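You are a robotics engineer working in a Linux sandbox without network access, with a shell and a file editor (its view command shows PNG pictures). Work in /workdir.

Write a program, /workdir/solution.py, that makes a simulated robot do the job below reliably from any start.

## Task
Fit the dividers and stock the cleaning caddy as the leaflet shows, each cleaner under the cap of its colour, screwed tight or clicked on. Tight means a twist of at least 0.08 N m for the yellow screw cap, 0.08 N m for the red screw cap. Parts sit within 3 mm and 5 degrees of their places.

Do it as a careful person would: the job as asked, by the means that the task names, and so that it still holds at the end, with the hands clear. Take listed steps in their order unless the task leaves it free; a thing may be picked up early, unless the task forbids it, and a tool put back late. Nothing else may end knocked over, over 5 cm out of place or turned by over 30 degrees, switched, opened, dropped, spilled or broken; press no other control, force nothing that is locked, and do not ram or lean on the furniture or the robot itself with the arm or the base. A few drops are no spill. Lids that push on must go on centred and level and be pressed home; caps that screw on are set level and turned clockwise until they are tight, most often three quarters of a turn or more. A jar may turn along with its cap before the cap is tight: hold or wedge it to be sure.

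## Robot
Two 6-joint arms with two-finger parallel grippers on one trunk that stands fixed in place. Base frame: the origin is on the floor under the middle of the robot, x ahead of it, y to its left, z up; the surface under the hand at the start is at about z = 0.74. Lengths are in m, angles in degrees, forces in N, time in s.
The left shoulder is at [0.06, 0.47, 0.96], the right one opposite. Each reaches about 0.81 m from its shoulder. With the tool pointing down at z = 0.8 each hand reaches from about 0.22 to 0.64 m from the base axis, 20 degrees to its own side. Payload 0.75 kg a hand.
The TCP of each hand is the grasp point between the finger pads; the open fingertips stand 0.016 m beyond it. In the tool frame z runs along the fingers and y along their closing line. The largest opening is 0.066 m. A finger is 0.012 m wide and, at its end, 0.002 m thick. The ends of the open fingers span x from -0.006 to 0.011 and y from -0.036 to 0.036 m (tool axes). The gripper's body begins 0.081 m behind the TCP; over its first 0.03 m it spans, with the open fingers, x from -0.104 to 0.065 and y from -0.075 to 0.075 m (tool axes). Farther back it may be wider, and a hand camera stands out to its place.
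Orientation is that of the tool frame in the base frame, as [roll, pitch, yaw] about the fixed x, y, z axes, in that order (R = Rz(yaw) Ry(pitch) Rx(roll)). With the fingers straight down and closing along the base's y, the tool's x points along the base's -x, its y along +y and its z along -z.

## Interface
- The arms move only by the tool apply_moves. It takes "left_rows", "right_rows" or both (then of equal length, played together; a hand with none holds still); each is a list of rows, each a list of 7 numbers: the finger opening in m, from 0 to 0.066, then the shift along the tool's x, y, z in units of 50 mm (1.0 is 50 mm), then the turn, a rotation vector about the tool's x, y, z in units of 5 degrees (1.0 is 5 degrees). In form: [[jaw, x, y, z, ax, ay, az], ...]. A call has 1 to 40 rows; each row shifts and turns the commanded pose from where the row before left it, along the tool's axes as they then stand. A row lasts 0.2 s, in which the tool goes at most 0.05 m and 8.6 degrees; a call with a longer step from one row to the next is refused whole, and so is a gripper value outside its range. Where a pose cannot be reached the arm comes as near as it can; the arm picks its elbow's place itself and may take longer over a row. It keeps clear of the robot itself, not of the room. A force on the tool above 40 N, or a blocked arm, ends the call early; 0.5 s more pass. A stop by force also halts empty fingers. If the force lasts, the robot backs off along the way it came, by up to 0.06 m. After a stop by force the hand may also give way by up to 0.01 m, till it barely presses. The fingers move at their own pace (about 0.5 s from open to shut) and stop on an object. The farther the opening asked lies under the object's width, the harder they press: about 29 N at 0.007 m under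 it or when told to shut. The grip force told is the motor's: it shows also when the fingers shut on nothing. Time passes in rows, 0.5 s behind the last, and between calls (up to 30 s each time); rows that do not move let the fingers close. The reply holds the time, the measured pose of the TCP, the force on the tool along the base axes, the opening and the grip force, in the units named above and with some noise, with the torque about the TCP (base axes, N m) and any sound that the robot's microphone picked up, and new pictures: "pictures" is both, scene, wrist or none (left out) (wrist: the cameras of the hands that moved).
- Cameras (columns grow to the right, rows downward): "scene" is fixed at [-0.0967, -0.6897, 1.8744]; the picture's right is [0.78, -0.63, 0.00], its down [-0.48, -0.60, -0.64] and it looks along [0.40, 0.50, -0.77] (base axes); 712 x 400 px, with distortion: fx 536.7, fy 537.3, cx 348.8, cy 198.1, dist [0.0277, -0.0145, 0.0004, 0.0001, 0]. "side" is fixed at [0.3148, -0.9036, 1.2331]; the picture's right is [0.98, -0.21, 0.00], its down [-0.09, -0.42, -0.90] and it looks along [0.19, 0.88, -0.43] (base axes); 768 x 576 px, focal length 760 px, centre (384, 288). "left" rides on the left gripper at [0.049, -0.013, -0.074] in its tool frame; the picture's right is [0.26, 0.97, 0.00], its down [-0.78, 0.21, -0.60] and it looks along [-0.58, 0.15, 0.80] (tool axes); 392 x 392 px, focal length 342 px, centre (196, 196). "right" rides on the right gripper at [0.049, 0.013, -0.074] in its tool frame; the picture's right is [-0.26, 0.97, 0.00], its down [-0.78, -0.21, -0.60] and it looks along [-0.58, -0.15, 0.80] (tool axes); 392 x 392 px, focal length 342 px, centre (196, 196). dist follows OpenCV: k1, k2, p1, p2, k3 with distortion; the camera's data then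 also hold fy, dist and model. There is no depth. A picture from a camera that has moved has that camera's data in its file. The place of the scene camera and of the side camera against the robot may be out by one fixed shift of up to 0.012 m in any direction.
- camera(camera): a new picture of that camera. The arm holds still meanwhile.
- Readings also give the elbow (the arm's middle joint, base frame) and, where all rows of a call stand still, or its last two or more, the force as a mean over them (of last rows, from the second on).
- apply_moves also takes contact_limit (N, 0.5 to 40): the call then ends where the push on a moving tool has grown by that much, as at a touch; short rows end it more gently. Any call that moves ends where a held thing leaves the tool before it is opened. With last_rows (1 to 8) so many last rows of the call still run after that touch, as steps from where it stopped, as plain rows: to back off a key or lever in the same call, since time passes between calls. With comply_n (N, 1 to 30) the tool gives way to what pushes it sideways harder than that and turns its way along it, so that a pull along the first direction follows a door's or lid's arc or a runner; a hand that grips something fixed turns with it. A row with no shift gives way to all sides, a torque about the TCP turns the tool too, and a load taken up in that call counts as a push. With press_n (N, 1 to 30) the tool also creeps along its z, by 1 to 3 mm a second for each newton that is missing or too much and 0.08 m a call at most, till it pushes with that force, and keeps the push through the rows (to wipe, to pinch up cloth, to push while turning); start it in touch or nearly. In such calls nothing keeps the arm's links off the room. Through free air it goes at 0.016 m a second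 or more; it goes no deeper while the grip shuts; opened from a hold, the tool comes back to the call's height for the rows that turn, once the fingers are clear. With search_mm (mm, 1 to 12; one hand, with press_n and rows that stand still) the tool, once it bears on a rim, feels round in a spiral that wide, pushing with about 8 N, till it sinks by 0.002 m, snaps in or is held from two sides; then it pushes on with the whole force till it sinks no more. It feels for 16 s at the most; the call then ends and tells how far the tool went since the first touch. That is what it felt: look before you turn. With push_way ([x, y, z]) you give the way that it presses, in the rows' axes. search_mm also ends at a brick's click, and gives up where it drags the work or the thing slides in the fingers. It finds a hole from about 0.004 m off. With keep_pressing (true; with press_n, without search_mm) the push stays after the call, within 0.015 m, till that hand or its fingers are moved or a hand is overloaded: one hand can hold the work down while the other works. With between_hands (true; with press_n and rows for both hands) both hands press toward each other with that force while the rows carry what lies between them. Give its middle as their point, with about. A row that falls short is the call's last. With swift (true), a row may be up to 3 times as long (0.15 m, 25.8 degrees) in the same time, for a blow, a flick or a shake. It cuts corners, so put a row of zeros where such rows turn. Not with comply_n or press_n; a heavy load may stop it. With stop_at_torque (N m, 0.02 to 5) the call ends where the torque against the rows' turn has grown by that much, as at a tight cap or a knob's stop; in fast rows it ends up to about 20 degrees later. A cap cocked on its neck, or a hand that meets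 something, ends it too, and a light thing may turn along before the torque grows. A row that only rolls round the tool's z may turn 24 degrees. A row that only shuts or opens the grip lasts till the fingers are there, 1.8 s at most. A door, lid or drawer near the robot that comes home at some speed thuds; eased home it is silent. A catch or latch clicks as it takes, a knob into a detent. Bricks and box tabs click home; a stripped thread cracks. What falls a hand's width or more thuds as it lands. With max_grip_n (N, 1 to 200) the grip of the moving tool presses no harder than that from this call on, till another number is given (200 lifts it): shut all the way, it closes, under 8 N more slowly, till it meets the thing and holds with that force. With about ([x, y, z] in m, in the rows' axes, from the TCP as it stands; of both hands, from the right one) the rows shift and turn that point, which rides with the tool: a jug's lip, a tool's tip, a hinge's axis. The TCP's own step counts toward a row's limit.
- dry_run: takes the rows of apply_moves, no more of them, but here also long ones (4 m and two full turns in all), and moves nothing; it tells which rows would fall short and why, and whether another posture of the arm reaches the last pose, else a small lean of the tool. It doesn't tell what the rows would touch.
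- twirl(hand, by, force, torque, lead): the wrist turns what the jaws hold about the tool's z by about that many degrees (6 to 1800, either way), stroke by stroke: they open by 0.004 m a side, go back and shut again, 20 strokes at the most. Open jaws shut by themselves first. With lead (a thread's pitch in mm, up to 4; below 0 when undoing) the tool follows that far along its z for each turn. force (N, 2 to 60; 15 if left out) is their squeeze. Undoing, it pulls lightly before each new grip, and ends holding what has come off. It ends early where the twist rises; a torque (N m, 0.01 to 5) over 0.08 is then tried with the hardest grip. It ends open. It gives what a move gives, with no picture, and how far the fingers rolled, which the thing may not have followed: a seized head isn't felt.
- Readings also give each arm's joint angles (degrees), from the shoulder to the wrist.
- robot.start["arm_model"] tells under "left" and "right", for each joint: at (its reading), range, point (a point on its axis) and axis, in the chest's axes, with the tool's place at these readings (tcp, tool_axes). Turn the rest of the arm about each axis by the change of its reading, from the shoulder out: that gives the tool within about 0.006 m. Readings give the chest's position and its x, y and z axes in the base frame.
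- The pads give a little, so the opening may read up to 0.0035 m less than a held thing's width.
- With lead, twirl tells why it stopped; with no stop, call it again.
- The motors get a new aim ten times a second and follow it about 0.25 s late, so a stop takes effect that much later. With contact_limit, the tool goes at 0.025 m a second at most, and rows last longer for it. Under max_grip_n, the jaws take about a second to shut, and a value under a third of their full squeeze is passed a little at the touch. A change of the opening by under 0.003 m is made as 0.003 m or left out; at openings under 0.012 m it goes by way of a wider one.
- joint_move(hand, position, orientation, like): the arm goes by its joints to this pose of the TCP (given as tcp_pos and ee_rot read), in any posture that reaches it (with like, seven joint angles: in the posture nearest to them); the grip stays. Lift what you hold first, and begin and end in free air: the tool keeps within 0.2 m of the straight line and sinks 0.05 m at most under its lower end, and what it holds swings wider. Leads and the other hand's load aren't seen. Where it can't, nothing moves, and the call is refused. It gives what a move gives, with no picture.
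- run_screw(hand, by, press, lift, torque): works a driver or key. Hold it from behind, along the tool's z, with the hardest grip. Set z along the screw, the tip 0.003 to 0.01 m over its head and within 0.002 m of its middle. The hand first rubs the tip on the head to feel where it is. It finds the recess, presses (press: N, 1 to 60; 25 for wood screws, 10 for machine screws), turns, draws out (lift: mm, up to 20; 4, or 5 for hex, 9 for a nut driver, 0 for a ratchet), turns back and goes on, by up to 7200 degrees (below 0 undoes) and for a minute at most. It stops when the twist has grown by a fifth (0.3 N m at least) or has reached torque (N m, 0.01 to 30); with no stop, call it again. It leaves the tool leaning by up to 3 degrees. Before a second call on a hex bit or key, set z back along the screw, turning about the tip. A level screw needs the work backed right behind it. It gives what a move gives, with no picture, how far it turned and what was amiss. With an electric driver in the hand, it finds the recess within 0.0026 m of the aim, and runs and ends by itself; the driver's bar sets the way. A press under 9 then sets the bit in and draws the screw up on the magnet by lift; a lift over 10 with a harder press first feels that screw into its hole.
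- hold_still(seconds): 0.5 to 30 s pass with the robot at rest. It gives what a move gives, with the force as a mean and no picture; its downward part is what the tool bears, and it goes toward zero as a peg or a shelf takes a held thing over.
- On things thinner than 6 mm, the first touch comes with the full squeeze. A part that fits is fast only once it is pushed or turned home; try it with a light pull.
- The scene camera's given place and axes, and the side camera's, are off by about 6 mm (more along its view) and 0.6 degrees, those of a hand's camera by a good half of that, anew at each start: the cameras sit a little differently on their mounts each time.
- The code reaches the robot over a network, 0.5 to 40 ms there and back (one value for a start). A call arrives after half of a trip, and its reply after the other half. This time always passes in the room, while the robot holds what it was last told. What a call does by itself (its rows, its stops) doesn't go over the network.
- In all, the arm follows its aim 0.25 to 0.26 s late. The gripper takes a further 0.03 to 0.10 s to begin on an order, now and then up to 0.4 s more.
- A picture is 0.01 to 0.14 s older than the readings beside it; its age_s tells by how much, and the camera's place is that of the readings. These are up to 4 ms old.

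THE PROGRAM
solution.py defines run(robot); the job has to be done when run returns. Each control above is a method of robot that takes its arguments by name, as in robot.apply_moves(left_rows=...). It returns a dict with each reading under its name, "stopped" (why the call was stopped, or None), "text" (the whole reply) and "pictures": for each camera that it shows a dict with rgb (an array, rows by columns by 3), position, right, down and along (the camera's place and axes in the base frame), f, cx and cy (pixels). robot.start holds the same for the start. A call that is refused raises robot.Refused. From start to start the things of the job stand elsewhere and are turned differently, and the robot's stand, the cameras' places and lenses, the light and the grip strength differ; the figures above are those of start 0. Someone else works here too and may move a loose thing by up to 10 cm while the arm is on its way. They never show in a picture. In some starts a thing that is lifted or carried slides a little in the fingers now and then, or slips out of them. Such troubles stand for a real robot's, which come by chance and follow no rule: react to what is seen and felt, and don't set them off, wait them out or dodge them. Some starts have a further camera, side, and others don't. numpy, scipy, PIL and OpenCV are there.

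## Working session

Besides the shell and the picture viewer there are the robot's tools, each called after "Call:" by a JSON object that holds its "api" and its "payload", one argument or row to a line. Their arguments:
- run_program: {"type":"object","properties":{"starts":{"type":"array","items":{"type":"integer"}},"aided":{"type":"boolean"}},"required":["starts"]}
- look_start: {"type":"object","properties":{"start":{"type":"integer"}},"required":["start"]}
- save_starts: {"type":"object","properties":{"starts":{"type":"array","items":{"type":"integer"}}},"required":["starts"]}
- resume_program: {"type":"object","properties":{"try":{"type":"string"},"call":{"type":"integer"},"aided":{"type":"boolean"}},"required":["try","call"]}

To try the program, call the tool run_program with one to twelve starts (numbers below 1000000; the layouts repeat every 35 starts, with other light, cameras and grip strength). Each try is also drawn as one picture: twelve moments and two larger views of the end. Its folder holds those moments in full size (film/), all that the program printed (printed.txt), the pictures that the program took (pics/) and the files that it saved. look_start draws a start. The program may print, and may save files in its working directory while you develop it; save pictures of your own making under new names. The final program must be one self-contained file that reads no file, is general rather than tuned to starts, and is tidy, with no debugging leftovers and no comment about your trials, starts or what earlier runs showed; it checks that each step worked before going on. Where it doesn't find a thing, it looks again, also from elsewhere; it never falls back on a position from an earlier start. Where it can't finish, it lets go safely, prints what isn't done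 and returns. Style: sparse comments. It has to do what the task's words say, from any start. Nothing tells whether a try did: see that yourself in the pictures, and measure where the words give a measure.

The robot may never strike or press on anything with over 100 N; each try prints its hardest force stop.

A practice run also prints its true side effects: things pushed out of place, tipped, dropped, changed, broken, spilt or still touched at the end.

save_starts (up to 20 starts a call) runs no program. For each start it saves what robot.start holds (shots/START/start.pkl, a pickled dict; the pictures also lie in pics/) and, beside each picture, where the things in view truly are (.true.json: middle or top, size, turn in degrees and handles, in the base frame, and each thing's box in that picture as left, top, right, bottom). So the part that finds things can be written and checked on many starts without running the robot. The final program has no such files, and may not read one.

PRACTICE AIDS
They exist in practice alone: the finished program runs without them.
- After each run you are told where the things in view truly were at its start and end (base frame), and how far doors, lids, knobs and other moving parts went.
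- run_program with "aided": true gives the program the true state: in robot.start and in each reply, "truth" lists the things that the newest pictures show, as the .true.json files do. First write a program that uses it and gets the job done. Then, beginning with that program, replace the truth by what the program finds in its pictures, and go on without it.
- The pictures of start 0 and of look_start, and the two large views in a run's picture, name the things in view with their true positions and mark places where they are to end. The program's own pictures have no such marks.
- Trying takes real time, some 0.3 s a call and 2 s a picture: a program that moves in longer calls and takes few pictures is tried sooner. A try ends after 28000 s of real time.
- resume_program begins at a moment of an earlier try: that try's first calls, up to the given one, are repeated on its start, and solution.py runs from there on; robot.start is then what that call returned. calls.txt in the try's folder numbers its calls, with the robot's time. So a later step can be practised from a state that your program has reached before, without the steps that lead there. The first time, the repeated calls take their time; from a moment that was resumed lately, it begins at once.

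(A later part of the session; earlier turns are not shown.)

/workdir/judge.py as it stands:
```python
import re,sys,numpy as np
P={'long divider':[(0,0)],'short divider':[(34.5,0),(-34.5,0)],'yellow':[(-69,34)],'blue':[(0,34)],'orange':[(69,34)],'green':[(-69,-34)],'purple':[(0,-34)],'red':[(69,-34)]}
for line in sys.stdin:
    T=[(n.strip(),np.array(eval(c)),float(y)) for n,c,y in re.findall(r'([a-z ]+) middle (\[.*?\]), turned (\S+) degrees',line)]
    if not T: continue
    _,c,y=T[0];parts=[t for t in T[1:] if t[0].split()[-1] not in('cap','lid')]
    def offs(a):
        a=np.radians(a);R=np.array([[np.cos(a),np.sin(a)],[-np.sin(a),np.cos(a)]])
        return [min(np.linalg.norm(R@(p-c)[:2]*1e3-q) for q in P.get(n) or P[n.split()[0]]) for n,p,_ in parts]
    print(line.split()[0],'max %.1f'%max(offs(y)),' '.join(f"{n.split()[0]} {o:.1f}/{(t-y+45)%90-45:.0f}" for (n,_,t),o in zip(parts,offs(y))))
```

```bash
cd /workdir && python3 judge.py <<'E'
3010 : cleaning caddy middle [0.299, 0.032, 0.771], turned -90.0 degrees; long divider middle [0.299, 0.032, 0.772], turned -90.0 degrees; short divider middle [0.299, -0.002, 0.772], turned 180.0 degrees; short divider middle [0.299, 0.066, 0.772], turned 180.0 degrees; yellow bottle middle [0.333, 0.101, 0.8], turned -90.0 degrees; blue can middle [0.333, 0.031, 0.807], turned -91.0 degrees; orange can middle [0.333, -0.037, 0.807], turned -90.0 degrees; green shaker middle [0.264, 0.102, 0.792], turned -90.0 degrees; purple shaker middle [0.263, 0.032, 0.792], turned -91.0 degrees; red bottle middle [0.265, -0.037, 0.8], turned -90.0 degrees
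3014 : cleaning caddy middle [0.302, 0.036, 0.771], turned -92.0 degrees; long divider middle [0.303, 0.036, 0.772], turned -92.0 degrees; short divider middle [0.302, 0.002, 0.772], turned 178.0 degrees; short divider middle [0.304, 0.07, 0.772], turned 178.0 degrees; yellow bottle middle [0.338, 0.103, 0.8], turned -91.0 degrees; blue can middle [0.337, 0.034, 0.807], turned -91.0 degrees; orange can middle [0.335, -0.034, 0.807], turned -93.0 degrees; green shaker middle [0.27, 0.106, 0.792], turned -91.0 degrees; purple shaker middle [0.268, 0.037, 0.792], turned -94.0 degrees; red bottle middle [0.266, -0.032, 0.8], turned -92.0 degrees
3020 : cleaning caddy middle [0.295, 0.045, 0.771], turned -89.0 degrees; long divider middle [0.295, 0.046, 0.772], turned -89.0 degrees; short divider middle [0.296, 0.011, 0.772], turned -179.0 degrees; short divider middle [0.295, 0.08, 0.772], turned -179.0 degrees; yellow bottle middle [0.328, 0.113, 0.8], turned -89.0 degrees; blue can middle [0.329, 0.046, 0.807], turned -91.0 degrees; orange can middle [0.33, -0.023, 0.807], turned -87.0 degrees; green shaker middle [0.261, 0.115, 0.792], turned -89.0 degrees; purple shaker middle [0.26, 0.044, 0.792], turned -92.0 degrees; red bottle middle [0.261, -0.023, 0.8], turned -89.0 degrees
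3030 : cleaning caddy middle [0.305, 0.026, 0.771], turned -92.0 degrees; long divider middle [0.305, 0.027, 0.772], turned -92.0 degrees; short divider middle [0.303, -0.008, 0.772], turned -2.0 degrees; short divider middle [0.306, 0.061, 0.772], turned 178.0 degrees; yellow bottle middle [0.341, 0.094, 0.8], turned -93.0 degrees; blue can middle [0.338, 0.025, 0.807], turned -88.0 degrees; orange can middle [0.336, -0.043, 0.807], turned -91.0 degrees; green shaker middle [0.274, 0.097, 0.792], turned -91.0 degrees; purple shaker middle [0.272, 0.029, 0.792], turned -90.0 degrees; red bottle middle [0.268, -0.041, 0.8], turned -92.0 degrees
3035 : cleaning caddy middle [0.297, 0.034, 0.771], turned -90.0 degrees; long divider middle [0.298, 0.034, 0.772], turned -90.0 degrees; short divider middle [0.297, 0.0, 0.772], turned -180.0 degrees; short divider middle [0.297, 0.069, 0.772], turned -180.0 degrees; yellow bottle middle [0.329, 0.104, 0.8], turned -90.0 degrees; blue can middle [0.33, 0.036, 0.807], turned -90.0 degrees; orange can middle [0.331, -0.035, 0.807], turned -88.0 degrees; green shaker middle [0.262, 0.103, 0.792], turned -88.0 degrees; purple shaker middle [0.264, 0.035, 0.792], turned -90.0 degrees; red bottle middle [0.263, -0.034, 0.8], turned -90.0 degrees
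E
ls runs/037_start3010; cat runs/037_start3010/printed.txt; head -c 1500 runs/037_start3010/calls.txt
```

```text
3010 max 2.0 long 0.0/0 short 0.5/0 short 0.5/0 yellow 0.0/0 blue 1.0/-1 orange 0.0/0 green 1.4/0 purple 2.0/-1 red 0.0/0
3014 max 1.4 long 1.0/0 short 1.3/0 short 0.9/0 yellow 0.9/1 blue 1.3/1 orange 1.4/-1 green 0.5/1 purple 0.2/-2 red 0.4/0
3020 max 2.0 long 1.0/0 short 0.6/0 short 0.8/0 yellow 1.6/0 blue 0.4/-2 orange 0.4/2 green 2.0/0 purple 1.1/-3 red 2.0/0
3030 max 2.1 long 1.0/0 short 0.9/0 short 0.6/0 yellow 0.4/-1 blue 1.0/4 orange 1.3/1 green 1.0/1 purple 2.1/2 red 1.0/0
3035 max 2.2 long 1.0/0 short 0.5/0 short 0.5/0 yellow 2.2/0 blue 2.2/0 orange 0.0/2 green 1.0/2 purple 1.4/0 red 1.0/0
calls.txt
film
film.png
pics
printed.txt
solution.py
trouble: the caddy is not where it was
trouble: the long divider does not go down
the caddy is stocked
1 1.6 s apply_moves
2 1.6 s camera
3 1.6 s camera
4 3.9 s apply_moves
5 3.9 s camera
6 3.9 s camera
7 5.9 s apply_moves
8 5.9 s camera
9 5.9 s camera
10 8.2 s apply_moves
11 8.2 s camera
12 8.2 s camera
13 17.6 s apply_moves
14 19.5 s apply_moves
15 19.5 s camera
16 20.4 s apply_moves
17 21.5 s apply_moves
18 22.2 s joint_move
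19 22.9 s apply_moves
20 23.6 s apply_moves
21 25.2 s apply_moves
22 25.9 s joint_move
23 26.6 s apply_moves
24 29.7 s apply_moves
25 29.7 s camera
26 31.1 s apply_moves
27 35.2 s apply_moves
28 35.2 s camera
29 36.2 s apply_moves
30 37.5 s apply_moves
31 38.5 s apply_moves
32 39.6 s apply_moves
33 45.6 s apply_moves
34 50.1 s apply_moves
35 50.1 s camera
36 51.9 s apply_moves
37 51.9 s camera
38 52.8 s apply_moves
39 53.7 s apply_moves
40 55.0 s apply_moves
41 56.2 s apply_moves
42 56.2 s camera
43 56.2 s camera
44 60.5 s apply_moves
45 61.8 s apply_moves
46 61.8 s camera
47 62.8 s apply_moves
48 64.1 s apply_moves
49 65.0 s apply_moves
50 66.2 s apply_moves
51 69.9 s apply_moves
52 72.4 s apply_moves
53 72.4 s camera
54 73.9 s apply_moves
55 73.9 s camera
56 74.9 s apply_moves
57 76.2 s apply_moves
58 77.5 s apply_moves
59 78.6 s apply_moves
60 78.6 s camera
61 78.7 s camera
62 83.7 s apply_moves
63 83.7 s camera
64 84.7 s apply_moves
65 85.8 s apply_moves
66 87.3 s apply_moves
67 88.2 s apply_moves
68 89.2 s apply_moves
69 90.3 s apply_moves
70 96.0 s apply_moves
71 102.3 s apply_moves
72 102.3 s camera
73 102.4 s camera
74 103.5 s apply_moves
75 103# notes
```

View /workdir/runs/037_start3010/film.png

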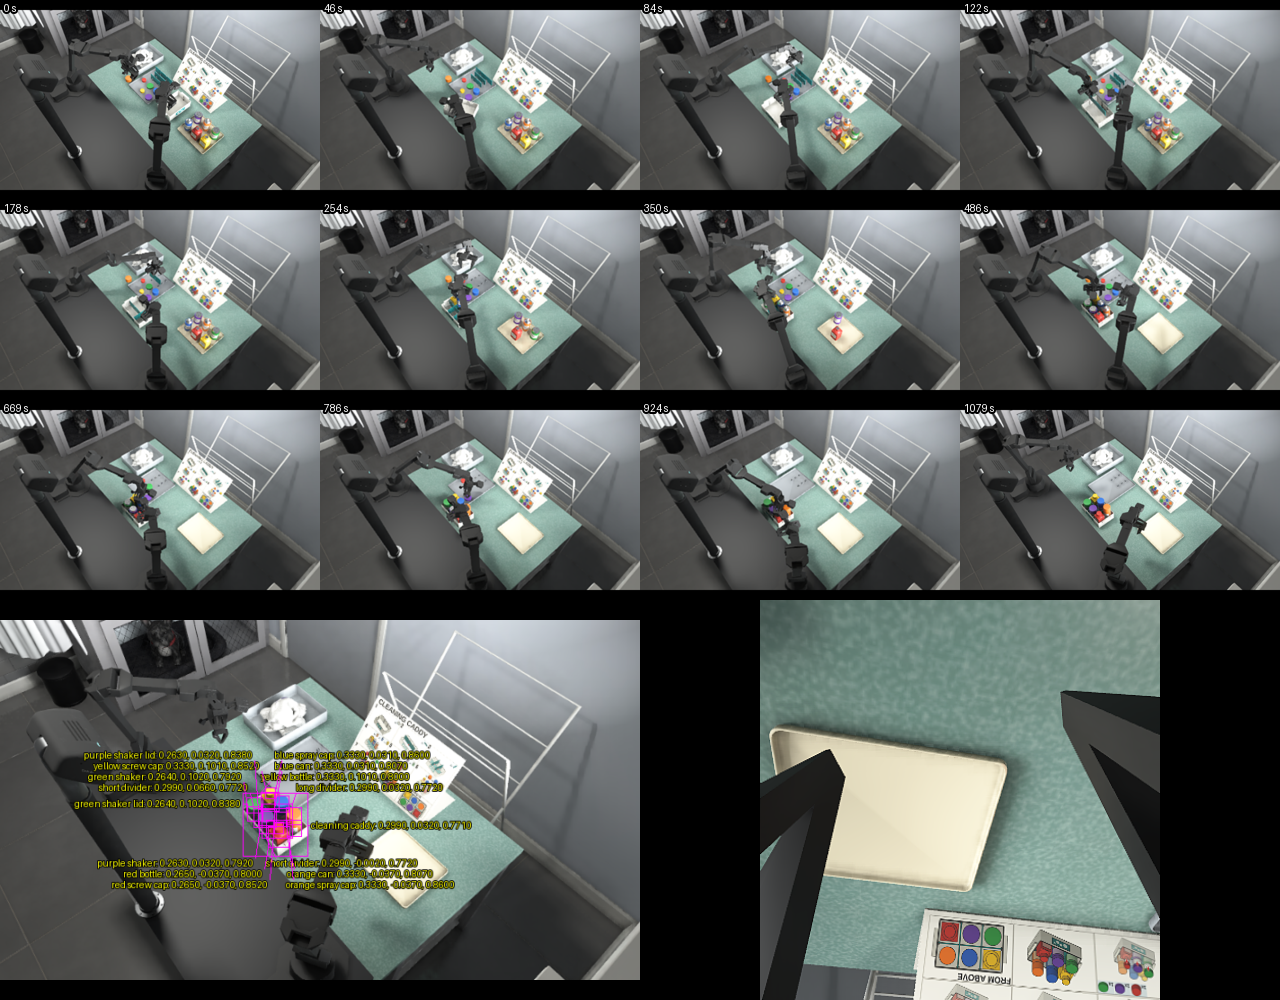

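Call:
{"api": "run_program", "payload": {
  "starts": [3018,3022,3026,3031,3034,3038,3042]
}}

```text
start 3018: the program ran to its end; ended at 1048 s after 678 calls; force stops 0; side effects: none; picture: runs/038_start3018/film.png
truly, at the start (base frame, m): cleaning caddy middle [0.505, -0.108, 0.771], turned -140.0 degrees; long divider middle [0.668, 0.17, 0.772], turned -90.0 degrees; short divider middle [0.628, 0.17, 0.772], turned -90.0 degrees; short divider middle [0.588, 0.17, 0.772], turned -90.0 degrees; yellow bottle middle [0.492, -0.455, 0.8], turned -90.0 degrees; blue can middle [0.492, -0.295, 0.807], turned -90.0 degrees; orange can middle [0.588, -0.375, 0.807], turned -90.0 degrees; green shaker middle [0.588, -0.455, 0.792], turned -90.0 degrees; purple shaker middle [0.588, -0.295, 0.792], turned -90.0 degrees; red bottle middle [0.492, -0.375, 0.8], turned -90.0 degrees; yellow screw cap middle [0.434, 0.318, 0.749], turned 131.0 degrees; blue spray cap middle [0.526, 0.092, 0.76], turned -90.0 degrees; orange spray cap middle [0.448, 0.248, 0.76], turned -90.0 degrees; green shaker lid middle [0.526, 0.17, 0.751], turned -90.0 degrees; purple shaker lid middle [0.448, 0.092, 0.751], turned -90.0 degrees; red screw cap middle [0.526, 0.248, 0.753], turned -90.0 degrees
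truly, at the end (base frame, m): cleaning caddy middle [0.299, 0.036, 0.771], turned -90.0 degrees; long divider middle [0.3, 0.036, 0.772], turned -90.0 degrees; short divider middle [0.3, 0.002, 0.772], turned -180.0 degrees; short divider middle [0.3, 0.07, 0.772], turned -180.0 degrees; yellow bottle middle [0.332, 0.106, 0.8], turned -90.0 degrees; blue can middle [0.333, 0.037, 0.807], turned -92.0 degrees; orange can middle [0.334, -0.031, 0.807], turned -90.0 degrees; green shaker middle [0.265, 0.105, 0.792], turned -88.0 degrees; purple shaker middle [0.266, 0.037, 0.792], turned -91.0 degrees; red bottle middle [0.266, -0.033, 0.8], turned -89.0 degrees; yellow screw cap middle [0.332, 0.106, 0.852], turned -177.0 degrees; blue spray cap middle [0.333, 0.037, 0.86], turned -92.0 degrees; orange spray cap middle [0.334, -0.031, 0.86], turned -90.0 degrees; green shaker lid middle [0.265, 0.105, 0.838], turned -90.0 degrees; purple shaker lid middle [0.266, 0.037, 0.838], turned -76.0 degrees; red screw cap middle [0.266, -0.033, 0.852], turned 3.0 degrees
the caddy is stocked

start 3022: the program ran to its end; ended at 1017 s after 674 calls; force stops 0; side effects: none; picture: runs/038_start3022/film.png
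truly, at the start (base frame, m): cleaning caddy middle [0.482, -0.072, 0.771], turned 162.0 degrees; long divider middle [0.668, 0.17, 0.772], turned -90.0 degrees; short divider middle [0.628, 0.17, 0.772], turned -90.0 degrees; short divider middle [0.588, 0.17, 0.772], turned -90.0 degrees; yellow bottle middle [0.492, -0.455, 0.8], turned -90.0 degrees; blue can middle [0.492, -0.295, 0.807], turned -90.0 degrees; orange can middle [0.588, -0.375, 0.807], turned -90.0 degrees; green shaker middle [0.588, -0.455, 0.792], turned -90.0 degrees; purple shaker middle [0.588, -0.295, 0.792], turned -90.0 degrees; red bottle middle [0.492, -0.375, 0.8], turned -90.0 degrees; yellow screw cap middle [0.448, 0.17, 0.753], turned -90.0 degrees; blue spray cap middle [0.526, 0.092, 0.76], turned -90.0 degrees; orange spray cap middle [0.448, 0.248, 0.76], turned -90.0 degrees; green shaker lid middle [0.526, 0.17, 0.751], turned -90.0 degrees; purple shaker lid middle [0.448, 0.092, 0.751], turned -90.0 degrees; red screw cap middle [0.526, 0.248, 0.753], turned -90.0 degrees
truly, at the end (base frame, m): cleaning caddy middle [0.296, 0.037, 0.771], turned -90.0 degrees; long divider middle [0.297, 0.037, 0.772], turned -90.0 degrees; short divider middle [0.296, 0.003, 0.772], turned 180.0 degrees; short divider middle [0.296, 0.072, 0.772], turned 180.0 degrees; yellow bottle middle [0.331, 0.107, 0.8], turned -90.0 degrees; blue can middle [0.329, 0.038, 0.807], turned -90.0 degrees; orange can middle [0.329, -0.031, 0.807], turned -92.0 degrees; green shaker middle [0.263, 0.107, 0.792], turned -90.0 degrees; purple shaker middle [0.262, 0.039, 0.792], turned -92.0 degrees; red bottle middle [0.262, -0.031, 0.8], turned -90.0 degrees; yellow screw cap middle [0.331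, 0.107, 0.852], turned -80.0 degrees; blue spray cap middle [0.329, 0.038, 0.86], turned -88.0 degrees; orange spray cap middle [0.329, -0.031, 0.86], turned -90.0 degrees; green shaker lid middle [0.263, 0.107, 0.838], turned -89.0 degrees; purple shaker lid middle [0.262, 0.039, 0.838], turned -92.0 degrees; red screw cap middle [0.262, -0.031, 0.852], turned 8.0 degrees
the caddy is stocked

start 3026: the program ran to its end; ended at 189 s after 136 calls; force stops 0; side effects: none; picture: runs/038_start3026/film.png
truly, at the start (base frame, m): cleaning caddy middle [0.52, -0.143, 0.771], turned -175.0 degrees; long divider middle [0.668, 0.17, 0.772], turned -90.0 degrees; short divider middle [0.628, 0.17, 0.772], turned -90.0 degrees; short divider middle [0.588, 0.17, 0.772], turned -90.0 degrees; yellow bottle middle [0.492, -0.455, 0.8], turned -90.0 degrees; blue can middle [0.492, -0.295, 0.807], turned -90.0 degrees; orange can middle [0.588, -0.375, 0.807], turned -90.0 degrees; green shaker middle [0.588, -0.455, 0.792], turned -90.0 degrees; purple shaker middle [0.588, -0.295, 0.792], turned -90.0 degrees; red bottle middle [0.492, -0.375, 0.8], turned -90.0 degrees; yellow screw cap middle [0.439, 0.185, 0.753], turned -148.0 degrees; blue spray cap middle [0.526, 0.092, 0.76], turned -90.0 degrees; orange spray cap middle [0.448, 0.248, 0.76], turned -90.0 degrees; green shaker lid middle [0.526, 0.17, 0.751], turned -90.0 degrees; purple shaker lid middle [0.448, 0.092, 0.751], turned -90.0 degrees; red screw cap middle [0.526, 0.248, 0.753], turned -90.0 degrees
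truly, at the end (base frame, m): cleaning caddy middle [0.301, 0.033, 0.771], turned -90.0 degrees; long divider middle [0.673, 0.176, 0.761], turned -82.0 degrees; short divider middle [0.625, 0.168, 0.772], turned -90.0 degrees; short divider middle [0.585, 0.169, 0.772], turned -90.0 degrees; yellow bottle middle [0.492, -0.455, 0.8], turned -90.0 degrees; blue can middle [0.492, -0.295, 0.807], turned -90.0 degrees; orange can middle [0.588, -0.375, 0.807], turned -90.0 degrees; green shaker middle [0.588, -0.455, 0.792], turned -90.0 degrees; purple shaker middle [0.588, -0.295, 0.792], turned -90.0 degrees; red bottle middle [0.492, -0.375, 0.8], turned -90.0 degrees; yellow screw cap middle [0.437, 0.184, 0.753], turned -148.0 degrees; blue spray cap middle [0.522, 0.087, 0.76], turned -91.0 degrees; orange spray cap middle [0.446, 0.248, 0.76], turned -90.0 degrees; green shaker lid middle [0.522, 0.169, 0.751], turned -90.0 degrees; purple shaker lid middle [0.445, 0.092, 0.751], turned -90.0 degrees; red screw cap middle [0.522, 0.247, 0.753], turned -90.0 degrees
trouble: stopped on the way: stopped in row 1 (left hand): the held thing left the tool; the commanded pose is now the measured one
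the long divider slipped out
trouble: the long divider is not where it was
trouble: the long divider is not where it was
trouble: the fingers missed the long divider
trouble: the fingers missed the long divider
trouble: the fingers missed the long divider
not done: fit the long divider; fit the short divider 1; fit the short divider 2; stock the yellow bottle; stock the blue can; stock the orange can; stock the green shaker; stock the purple shaker; stock the red bottle; close the yellow bottle; close the blue can; close the orange can; close the green shaker; close the purple shaker; close the red bottle; check the stocked caddy

start 3031: the program ran to its end; ended at 1080 s after 723 calls; force stops 0; side effects: none; picture: runs/038_start3031/film.png
truly, at the start (base frame, m): cleaning caddy middle [0.484, -0.049, 0.771], turned 175.0 degrees; long divider middle [0.668, 0.17, 0.772], turned -90.0 degrees; short divider middle [0.628, 0.17, 0.772], turned -90.0 degrees; short divider middle [0.588, 0.17, 0.772], turned -90.0 degrees; yellow bottle middle [0.482, -0.449, 0.8], turned -91.0 degrees; blue can middle [0.485, -0.289, 0.807], turned -91.0 degrees; orange can middle [0.58, -0.371, 0.807], turned -91.0 degrees; green shaker middle [0.578, -0.451, 0.792], turned -91.0 degrees; purple shaker middle [0.581, -0.291, 0.792], turned -91.0 degrees; red bottle middle [0.484, -0.369, 0.8], turned -91.0 degrees; yellow screw cap middle [0.439, 0.338, 0.749], turned -34.0 degrees; blue spray cap middle [0.526, 0.092, 0.76], turned -90.0 degrees; orange spray cap middle [0.461, 0.258, 0.76], turned 14.0 degrees; green shaker lid middle [0.526, 0.17, 0.751], turned -90.0 degrees; purple shaker lid middle [0.448, 0.092, 0.751], turned -90.0 degrees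; red screw cap middle [0.526, 0.248, 0.753], turned -90.0 degrees
truly, at the end (base frame, m): cleaning caddy middle [0.299, 0.037, 0.771], turned -90.0 degrees; long divider middle [0.299, 0.037, 0.772], turned -90.0 degrees; short divider middle [0.299, 0.003, 0.772], turned 180.0 degrees; short divider middle [0.299, 0.071, 0.772], turned 180.0 degrees; yellow bottle middle [0.332, 0.106, 0.8], turned -91.0 degrees; blue can middle [0.333, 0.037, 0.807], turned -91.0 degrees; orange can middle [0.333, -0.031, 0.807], turned -89.0 degrees; green shaker middle [0.264, 0.107, 0.792], turned -92.0 degrees; purple shaker middle [0.264, 0.038, 0.792], turned -91.0 degrees; red bottle middle [0.264, -0.031, 0.8], turned -91.0 degrees; yellow screw cap middle [0.332, 0.106, 0.852], turned -39.0 degrees; blue spray cap middle [0.333, 0.037, 0.86], turned -87.0 degrees; orange spray cap middle [0.333, -0.031, 0.86], turned 15.0 degrees; green shaker lid middle [0.264, 0.107, 0.838], turned -83.0 degrees; purple shaker lid middle [0.264, 0.038, 0.838], turned -92.0 degrees; red screw cap middle [0.264, -0.031, 0.852], turned -9.0 degrees
trouble: the red cap does not sit level on the red bottle
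the caddy is stocked

start 3034: the program ran to its end; ended at 1069 s after 766 calls; force stops 0; side effects: none; picture: runs/038_start3034/film.png
truly, at the start (base frame, m): cleaning caddy middle [0.509, -0.106, 0.771], turned -95.0 degrees; long divider middle [0.668, 0.17, 0.772], turned -90.0 degrees; short divider middle [0.628, 0.17, 0.772], turned -90.0 degrees; short divider middle [0.588, 0.17, 0.772], turned -90.0 degrees; yellow bottle middle [0.492, -0.455, 0.8], turned -90.0 degrees; blue can middle [0.492, -0.295, 0.807], turned -90.0 degrees; orange can middle [0.588, -0.375, 0.807], turned -90.0 degrees; green shaker middle [0.588, -0.455, 0.792], turned -90.0 degrees; purple shaker middle [0.588, -0.295, 0.792], turned -90.0 degrees; red bottle middle [0.492, -0.375, 0.8], turned -90.0 degrees; yellow screw cap middle [0.438, 0.24, 0.753], turned 38.0 degrees; blue spray cap middle [0.526, 0.092, 0.76], turned -90.0 degrees; orange spray cap middle [0.44, 0.33, 0.756], turned -147.0 degrees; green shaker lid middle [0.526, 0.17, 0.751], turned -90.0 degrees; purple shaker lid middle [0.448, 0.092, 0.751], turned -90.0 degrees; red screw cap middle [0.526, 0.248, 0.753], turned -90.0 degrees
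truly, at the end (base frame, m): cleaning caddy middle [0.301, 0.041, 0.771], turned -90.0 degrees; long divider middle [0.302, 0.041, 0.772], turned -90.0 degrees; short divider middle [0.302, 0.007, 0.772], turned 180.0 degrees; short divider middle [0.301, 0.076, 0.772], turned -180.0 degrees; yellow bottle middle [0.334, 0.111, 0.8], turned -90.0 degrees; blue can middle [0.335, 0.042, 0.807], turned -89.0 degrees; orange can middle [0.335, -0.027, 0.807], turned -90.0 degrees; green shaker middle [0.266, 0.111, 0.792], turned -89.0 degrees; purple shaker middle [0.268, 0.042, 0.792], turned -88.0 degrees; red bottle middle [0.267, -0.027, 0.8], turned -90.0 degrees; yellow screw cap middle [0.334, 0.111, 0.852], turned 51.0 degrees; blue spray cap middle [0.335, 0.042, 0.86], turned -89.0 degrees; orange spray cap middle [0.335, -0.027, 0.86], turned -147.0 degrees; green shaker lid middle [0.266, 0.111, 0.838], turned -89.0 degrees; purple shaker lid middle [0.268, 0.042, 0.838], turned -88.0 degrees; red screw cap middle [0.267, -0.027, 0.852], turned 30.0 degrees
trouble: stopped on the way: stopped in row 7 (right hand): the held thing left the tool; the commanded pose is now the measured one
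the caddy slipped out
trouble: the long divider does not go down
trouble: stopped on the way: stopped in row 3 (left hand): the held thing left the tool; the commanded pose is now the measured one
the short divider 2 slipped out
the caddy is stocked

start 3038: the program ran to its end; ended at 1258 s after 854 calls; force stops 0; side effects: none; picture: runs/038_start3038/film.png
truly, at the start (base frame, m): cleaning caddy middle [0.555, -0.136, 0.771], turned 171.0 degrees; long divider middle [0.668, 0.17, 0.772], turned -90.0 degrees; short divider middle [0.628, 0.17, 0.772], turned -90.0 degrees; short divider middle [0.588, 0.17, 0.772], turned -90.0 degrees; yellow bottle middle [0.492, -0.455, 0.8], turned -90.0 degrees; blue can middle [0.492, -0.295, 0.807], turned -90.0 degrees; orange can middle [0.588, -0.375, 0.807], turned -90.0 degrees; green shaker middle [0.588, -0.455, 0.792], turned -90.0 degrees; purple shaker middle [0.588, -0.295, 0.792], turned -90.0 degrees; red bottle middle [0.492, -0.375, 0.8], turned -90.0 degrees; yellow screw cap middle [0.446, 0.161, 0.753], turned -63.0 degrees; blue spray cap middle [0.526, 0.092, 0.76], turned -90.0 degrees; orange spray cap middle [0.433, 0.337, 0.756], turned -58.0 degrees; green shaker lid middle [0.526, 0.17, 0.751], turned -90.0 degrees; purple shaker lid middle [0.448, 0.092, 0.751], turned -90.0 degrees; red screw cap middle [0.526, 0.248, 0.753], turned -90.0 degrees
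truly, at the end (base frame, m): cleaning caddy middle [0.303, 0.028, 0.771], turned -88.0 degrees; long divider middle [0.304, 0.028, 0.772], turned -88.0 degrees; short divider middle [0.305, -0.006, 0.772], turned -178.0 degrees; short divider middle [0.302, 0.062, 0.772], turned 2.0 degrees; yellow bottle middle [0.336, 0.099, 0.8], turned -89.0 degrees; blue can middle [0.339, 0.029, 0.807], turned -90.0 degrees; orange can middle [0.339, -0.038, 0.807], turned -92.0 degrees; green shaker middle [0.267, 0.096, 0.792], turned -90.0 degrees; purple shaker middle [0.268, 0.028, 0.792], turned -91.0 degrees; red bottle middle [0.272, -0.041, 0.8], turned -88.0 degrees; yellow screw cap middle [0.336, 0.099, 0.852], turned -44.0 degrees; blue spray cap middle [0.339, 0.029, 0.86], turned -90.0 degrees; orange spray cap middle [0.339, -0.038, 0.86], turned -60.0 degrees; green shaker lid middle [0.267, 0.096, 0.838], turned -91.0 degrees; purple shaker lid middle [0.268, 0.028, 0.838], turned -92.0 degrees; red screw cap middle [0.272, -0.041, 0.852], turned -4.0 degrees
trouble: the long divider does not go down
trouble: the short divider 2 does not go down
trouble: the short divider 2 does not go down
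trouble: the fingers missed the purple cap
the caddy is stocked

start 3042: the program ran to its end; ended at 1046 s after 692 calls; force stops 0; side effects: none; picture: runs/038_start3042/film.png
truly, at the start (base frame, m): cleaning caddy middle [0.46, -0.081, 0.771], turned -18.0 degrees; long divider middle [0.668, 0.17, 0.772], turned -90.0 degrees; short divider middle [0.628, 0.17, 0.772], turned -90.0 degrees; short divider middle [0.588, 0.17, 0.772], turned -90.0 degrees; yellow bottle middle [0.492, -0.455, 0.8], turned -90.0 degrees; blue can middle [0.492, -0.295, 0.807], turned -90.0 degrees; orange can middle [0.588, -0.375, 0.807], turned -90.0 degrees; green shaker middle [0.588, -0.455, 0.792], turned -90.0 degrees; purple shaker middle [0.588, -0.295, 0.792], turned -90.0 degrees; red bottle middle [0.492, -0.375, 0.8], turned -90.0 degrees; yellow screw cap middle [0.448, 0.17, 0.753], turned -90.0 degrees; blue spray cap middle [0.526, 0.092, 0.76], turned -90.0 degrees; orange spray cap middle [0.427, 0.34, 0.756], turned 116.0 degrees; green shaker lid middle [0.526, 0.17, 0.751], turned -90.0 degrees; purple shaker lid middle [0.448, 0.092, 0.751], turned -90.0 degrees; red screw cap middle [0.526, 0.248, 0.753], turned -90.0 degrees
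truly, at the end (base frame, m): cleaning caddy middle [0.297, 0.033, 0.771], turned -90.0 degrees; long divider middle [0.297, 0.033, 0.772], turned -89.0 degrees; short divider middle [0.297, -0.001, 0.772], turned -180.0 degrees; short divider middle [0.297, 0.067, 0.772], turned -180.0 degrees; yellow bottle middle [0.33, 0.101, 0.8], turned -90.0 degrees; blue can middle [0.33, 0.033, 0.807], turned -88.0 degrees; orange can middle [0.331, -0.035, 0.807], turned -90.0 degrees; green shaker middle [0.262, 0.101, 0.792], turned -89.0 degrees; purple shaker middle [0.262, 0.033, 0.792], turned -90.0 degrees; red bottle middle [0.264, -0.036, 0.8], turned -89.0 degrees; yellow screw cap middle [0.33, 0.101, 0.852], turned -78.0 degrees; blue spray cap middle [0.33, 0.033, 0.86], turned -88.0 degrees; orange spray cap middle [0.331, -0.035, 0.86], turned 81.0 degrees; green shaker lid middle [0.262, 0.101, 0.838], turned -88.0 degrees; purple shaker lid middle [0.262, 0.033, 0.838], turned -89.0 degrees; red screw cap middle [0.264, -0.036, 0.852], turned 4.0 degrees
trouble: stopped on the way: stopped in row 6 (right hand): the held thing left the tool; the commanded pose is now the measured one
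the caddy slipped out
trouble: stopped on the way: stopped in row 3 (right hand): the held thing left the tool; the commanded pose is now the measured one
the blue can slipped out
the caddy is stocked
```

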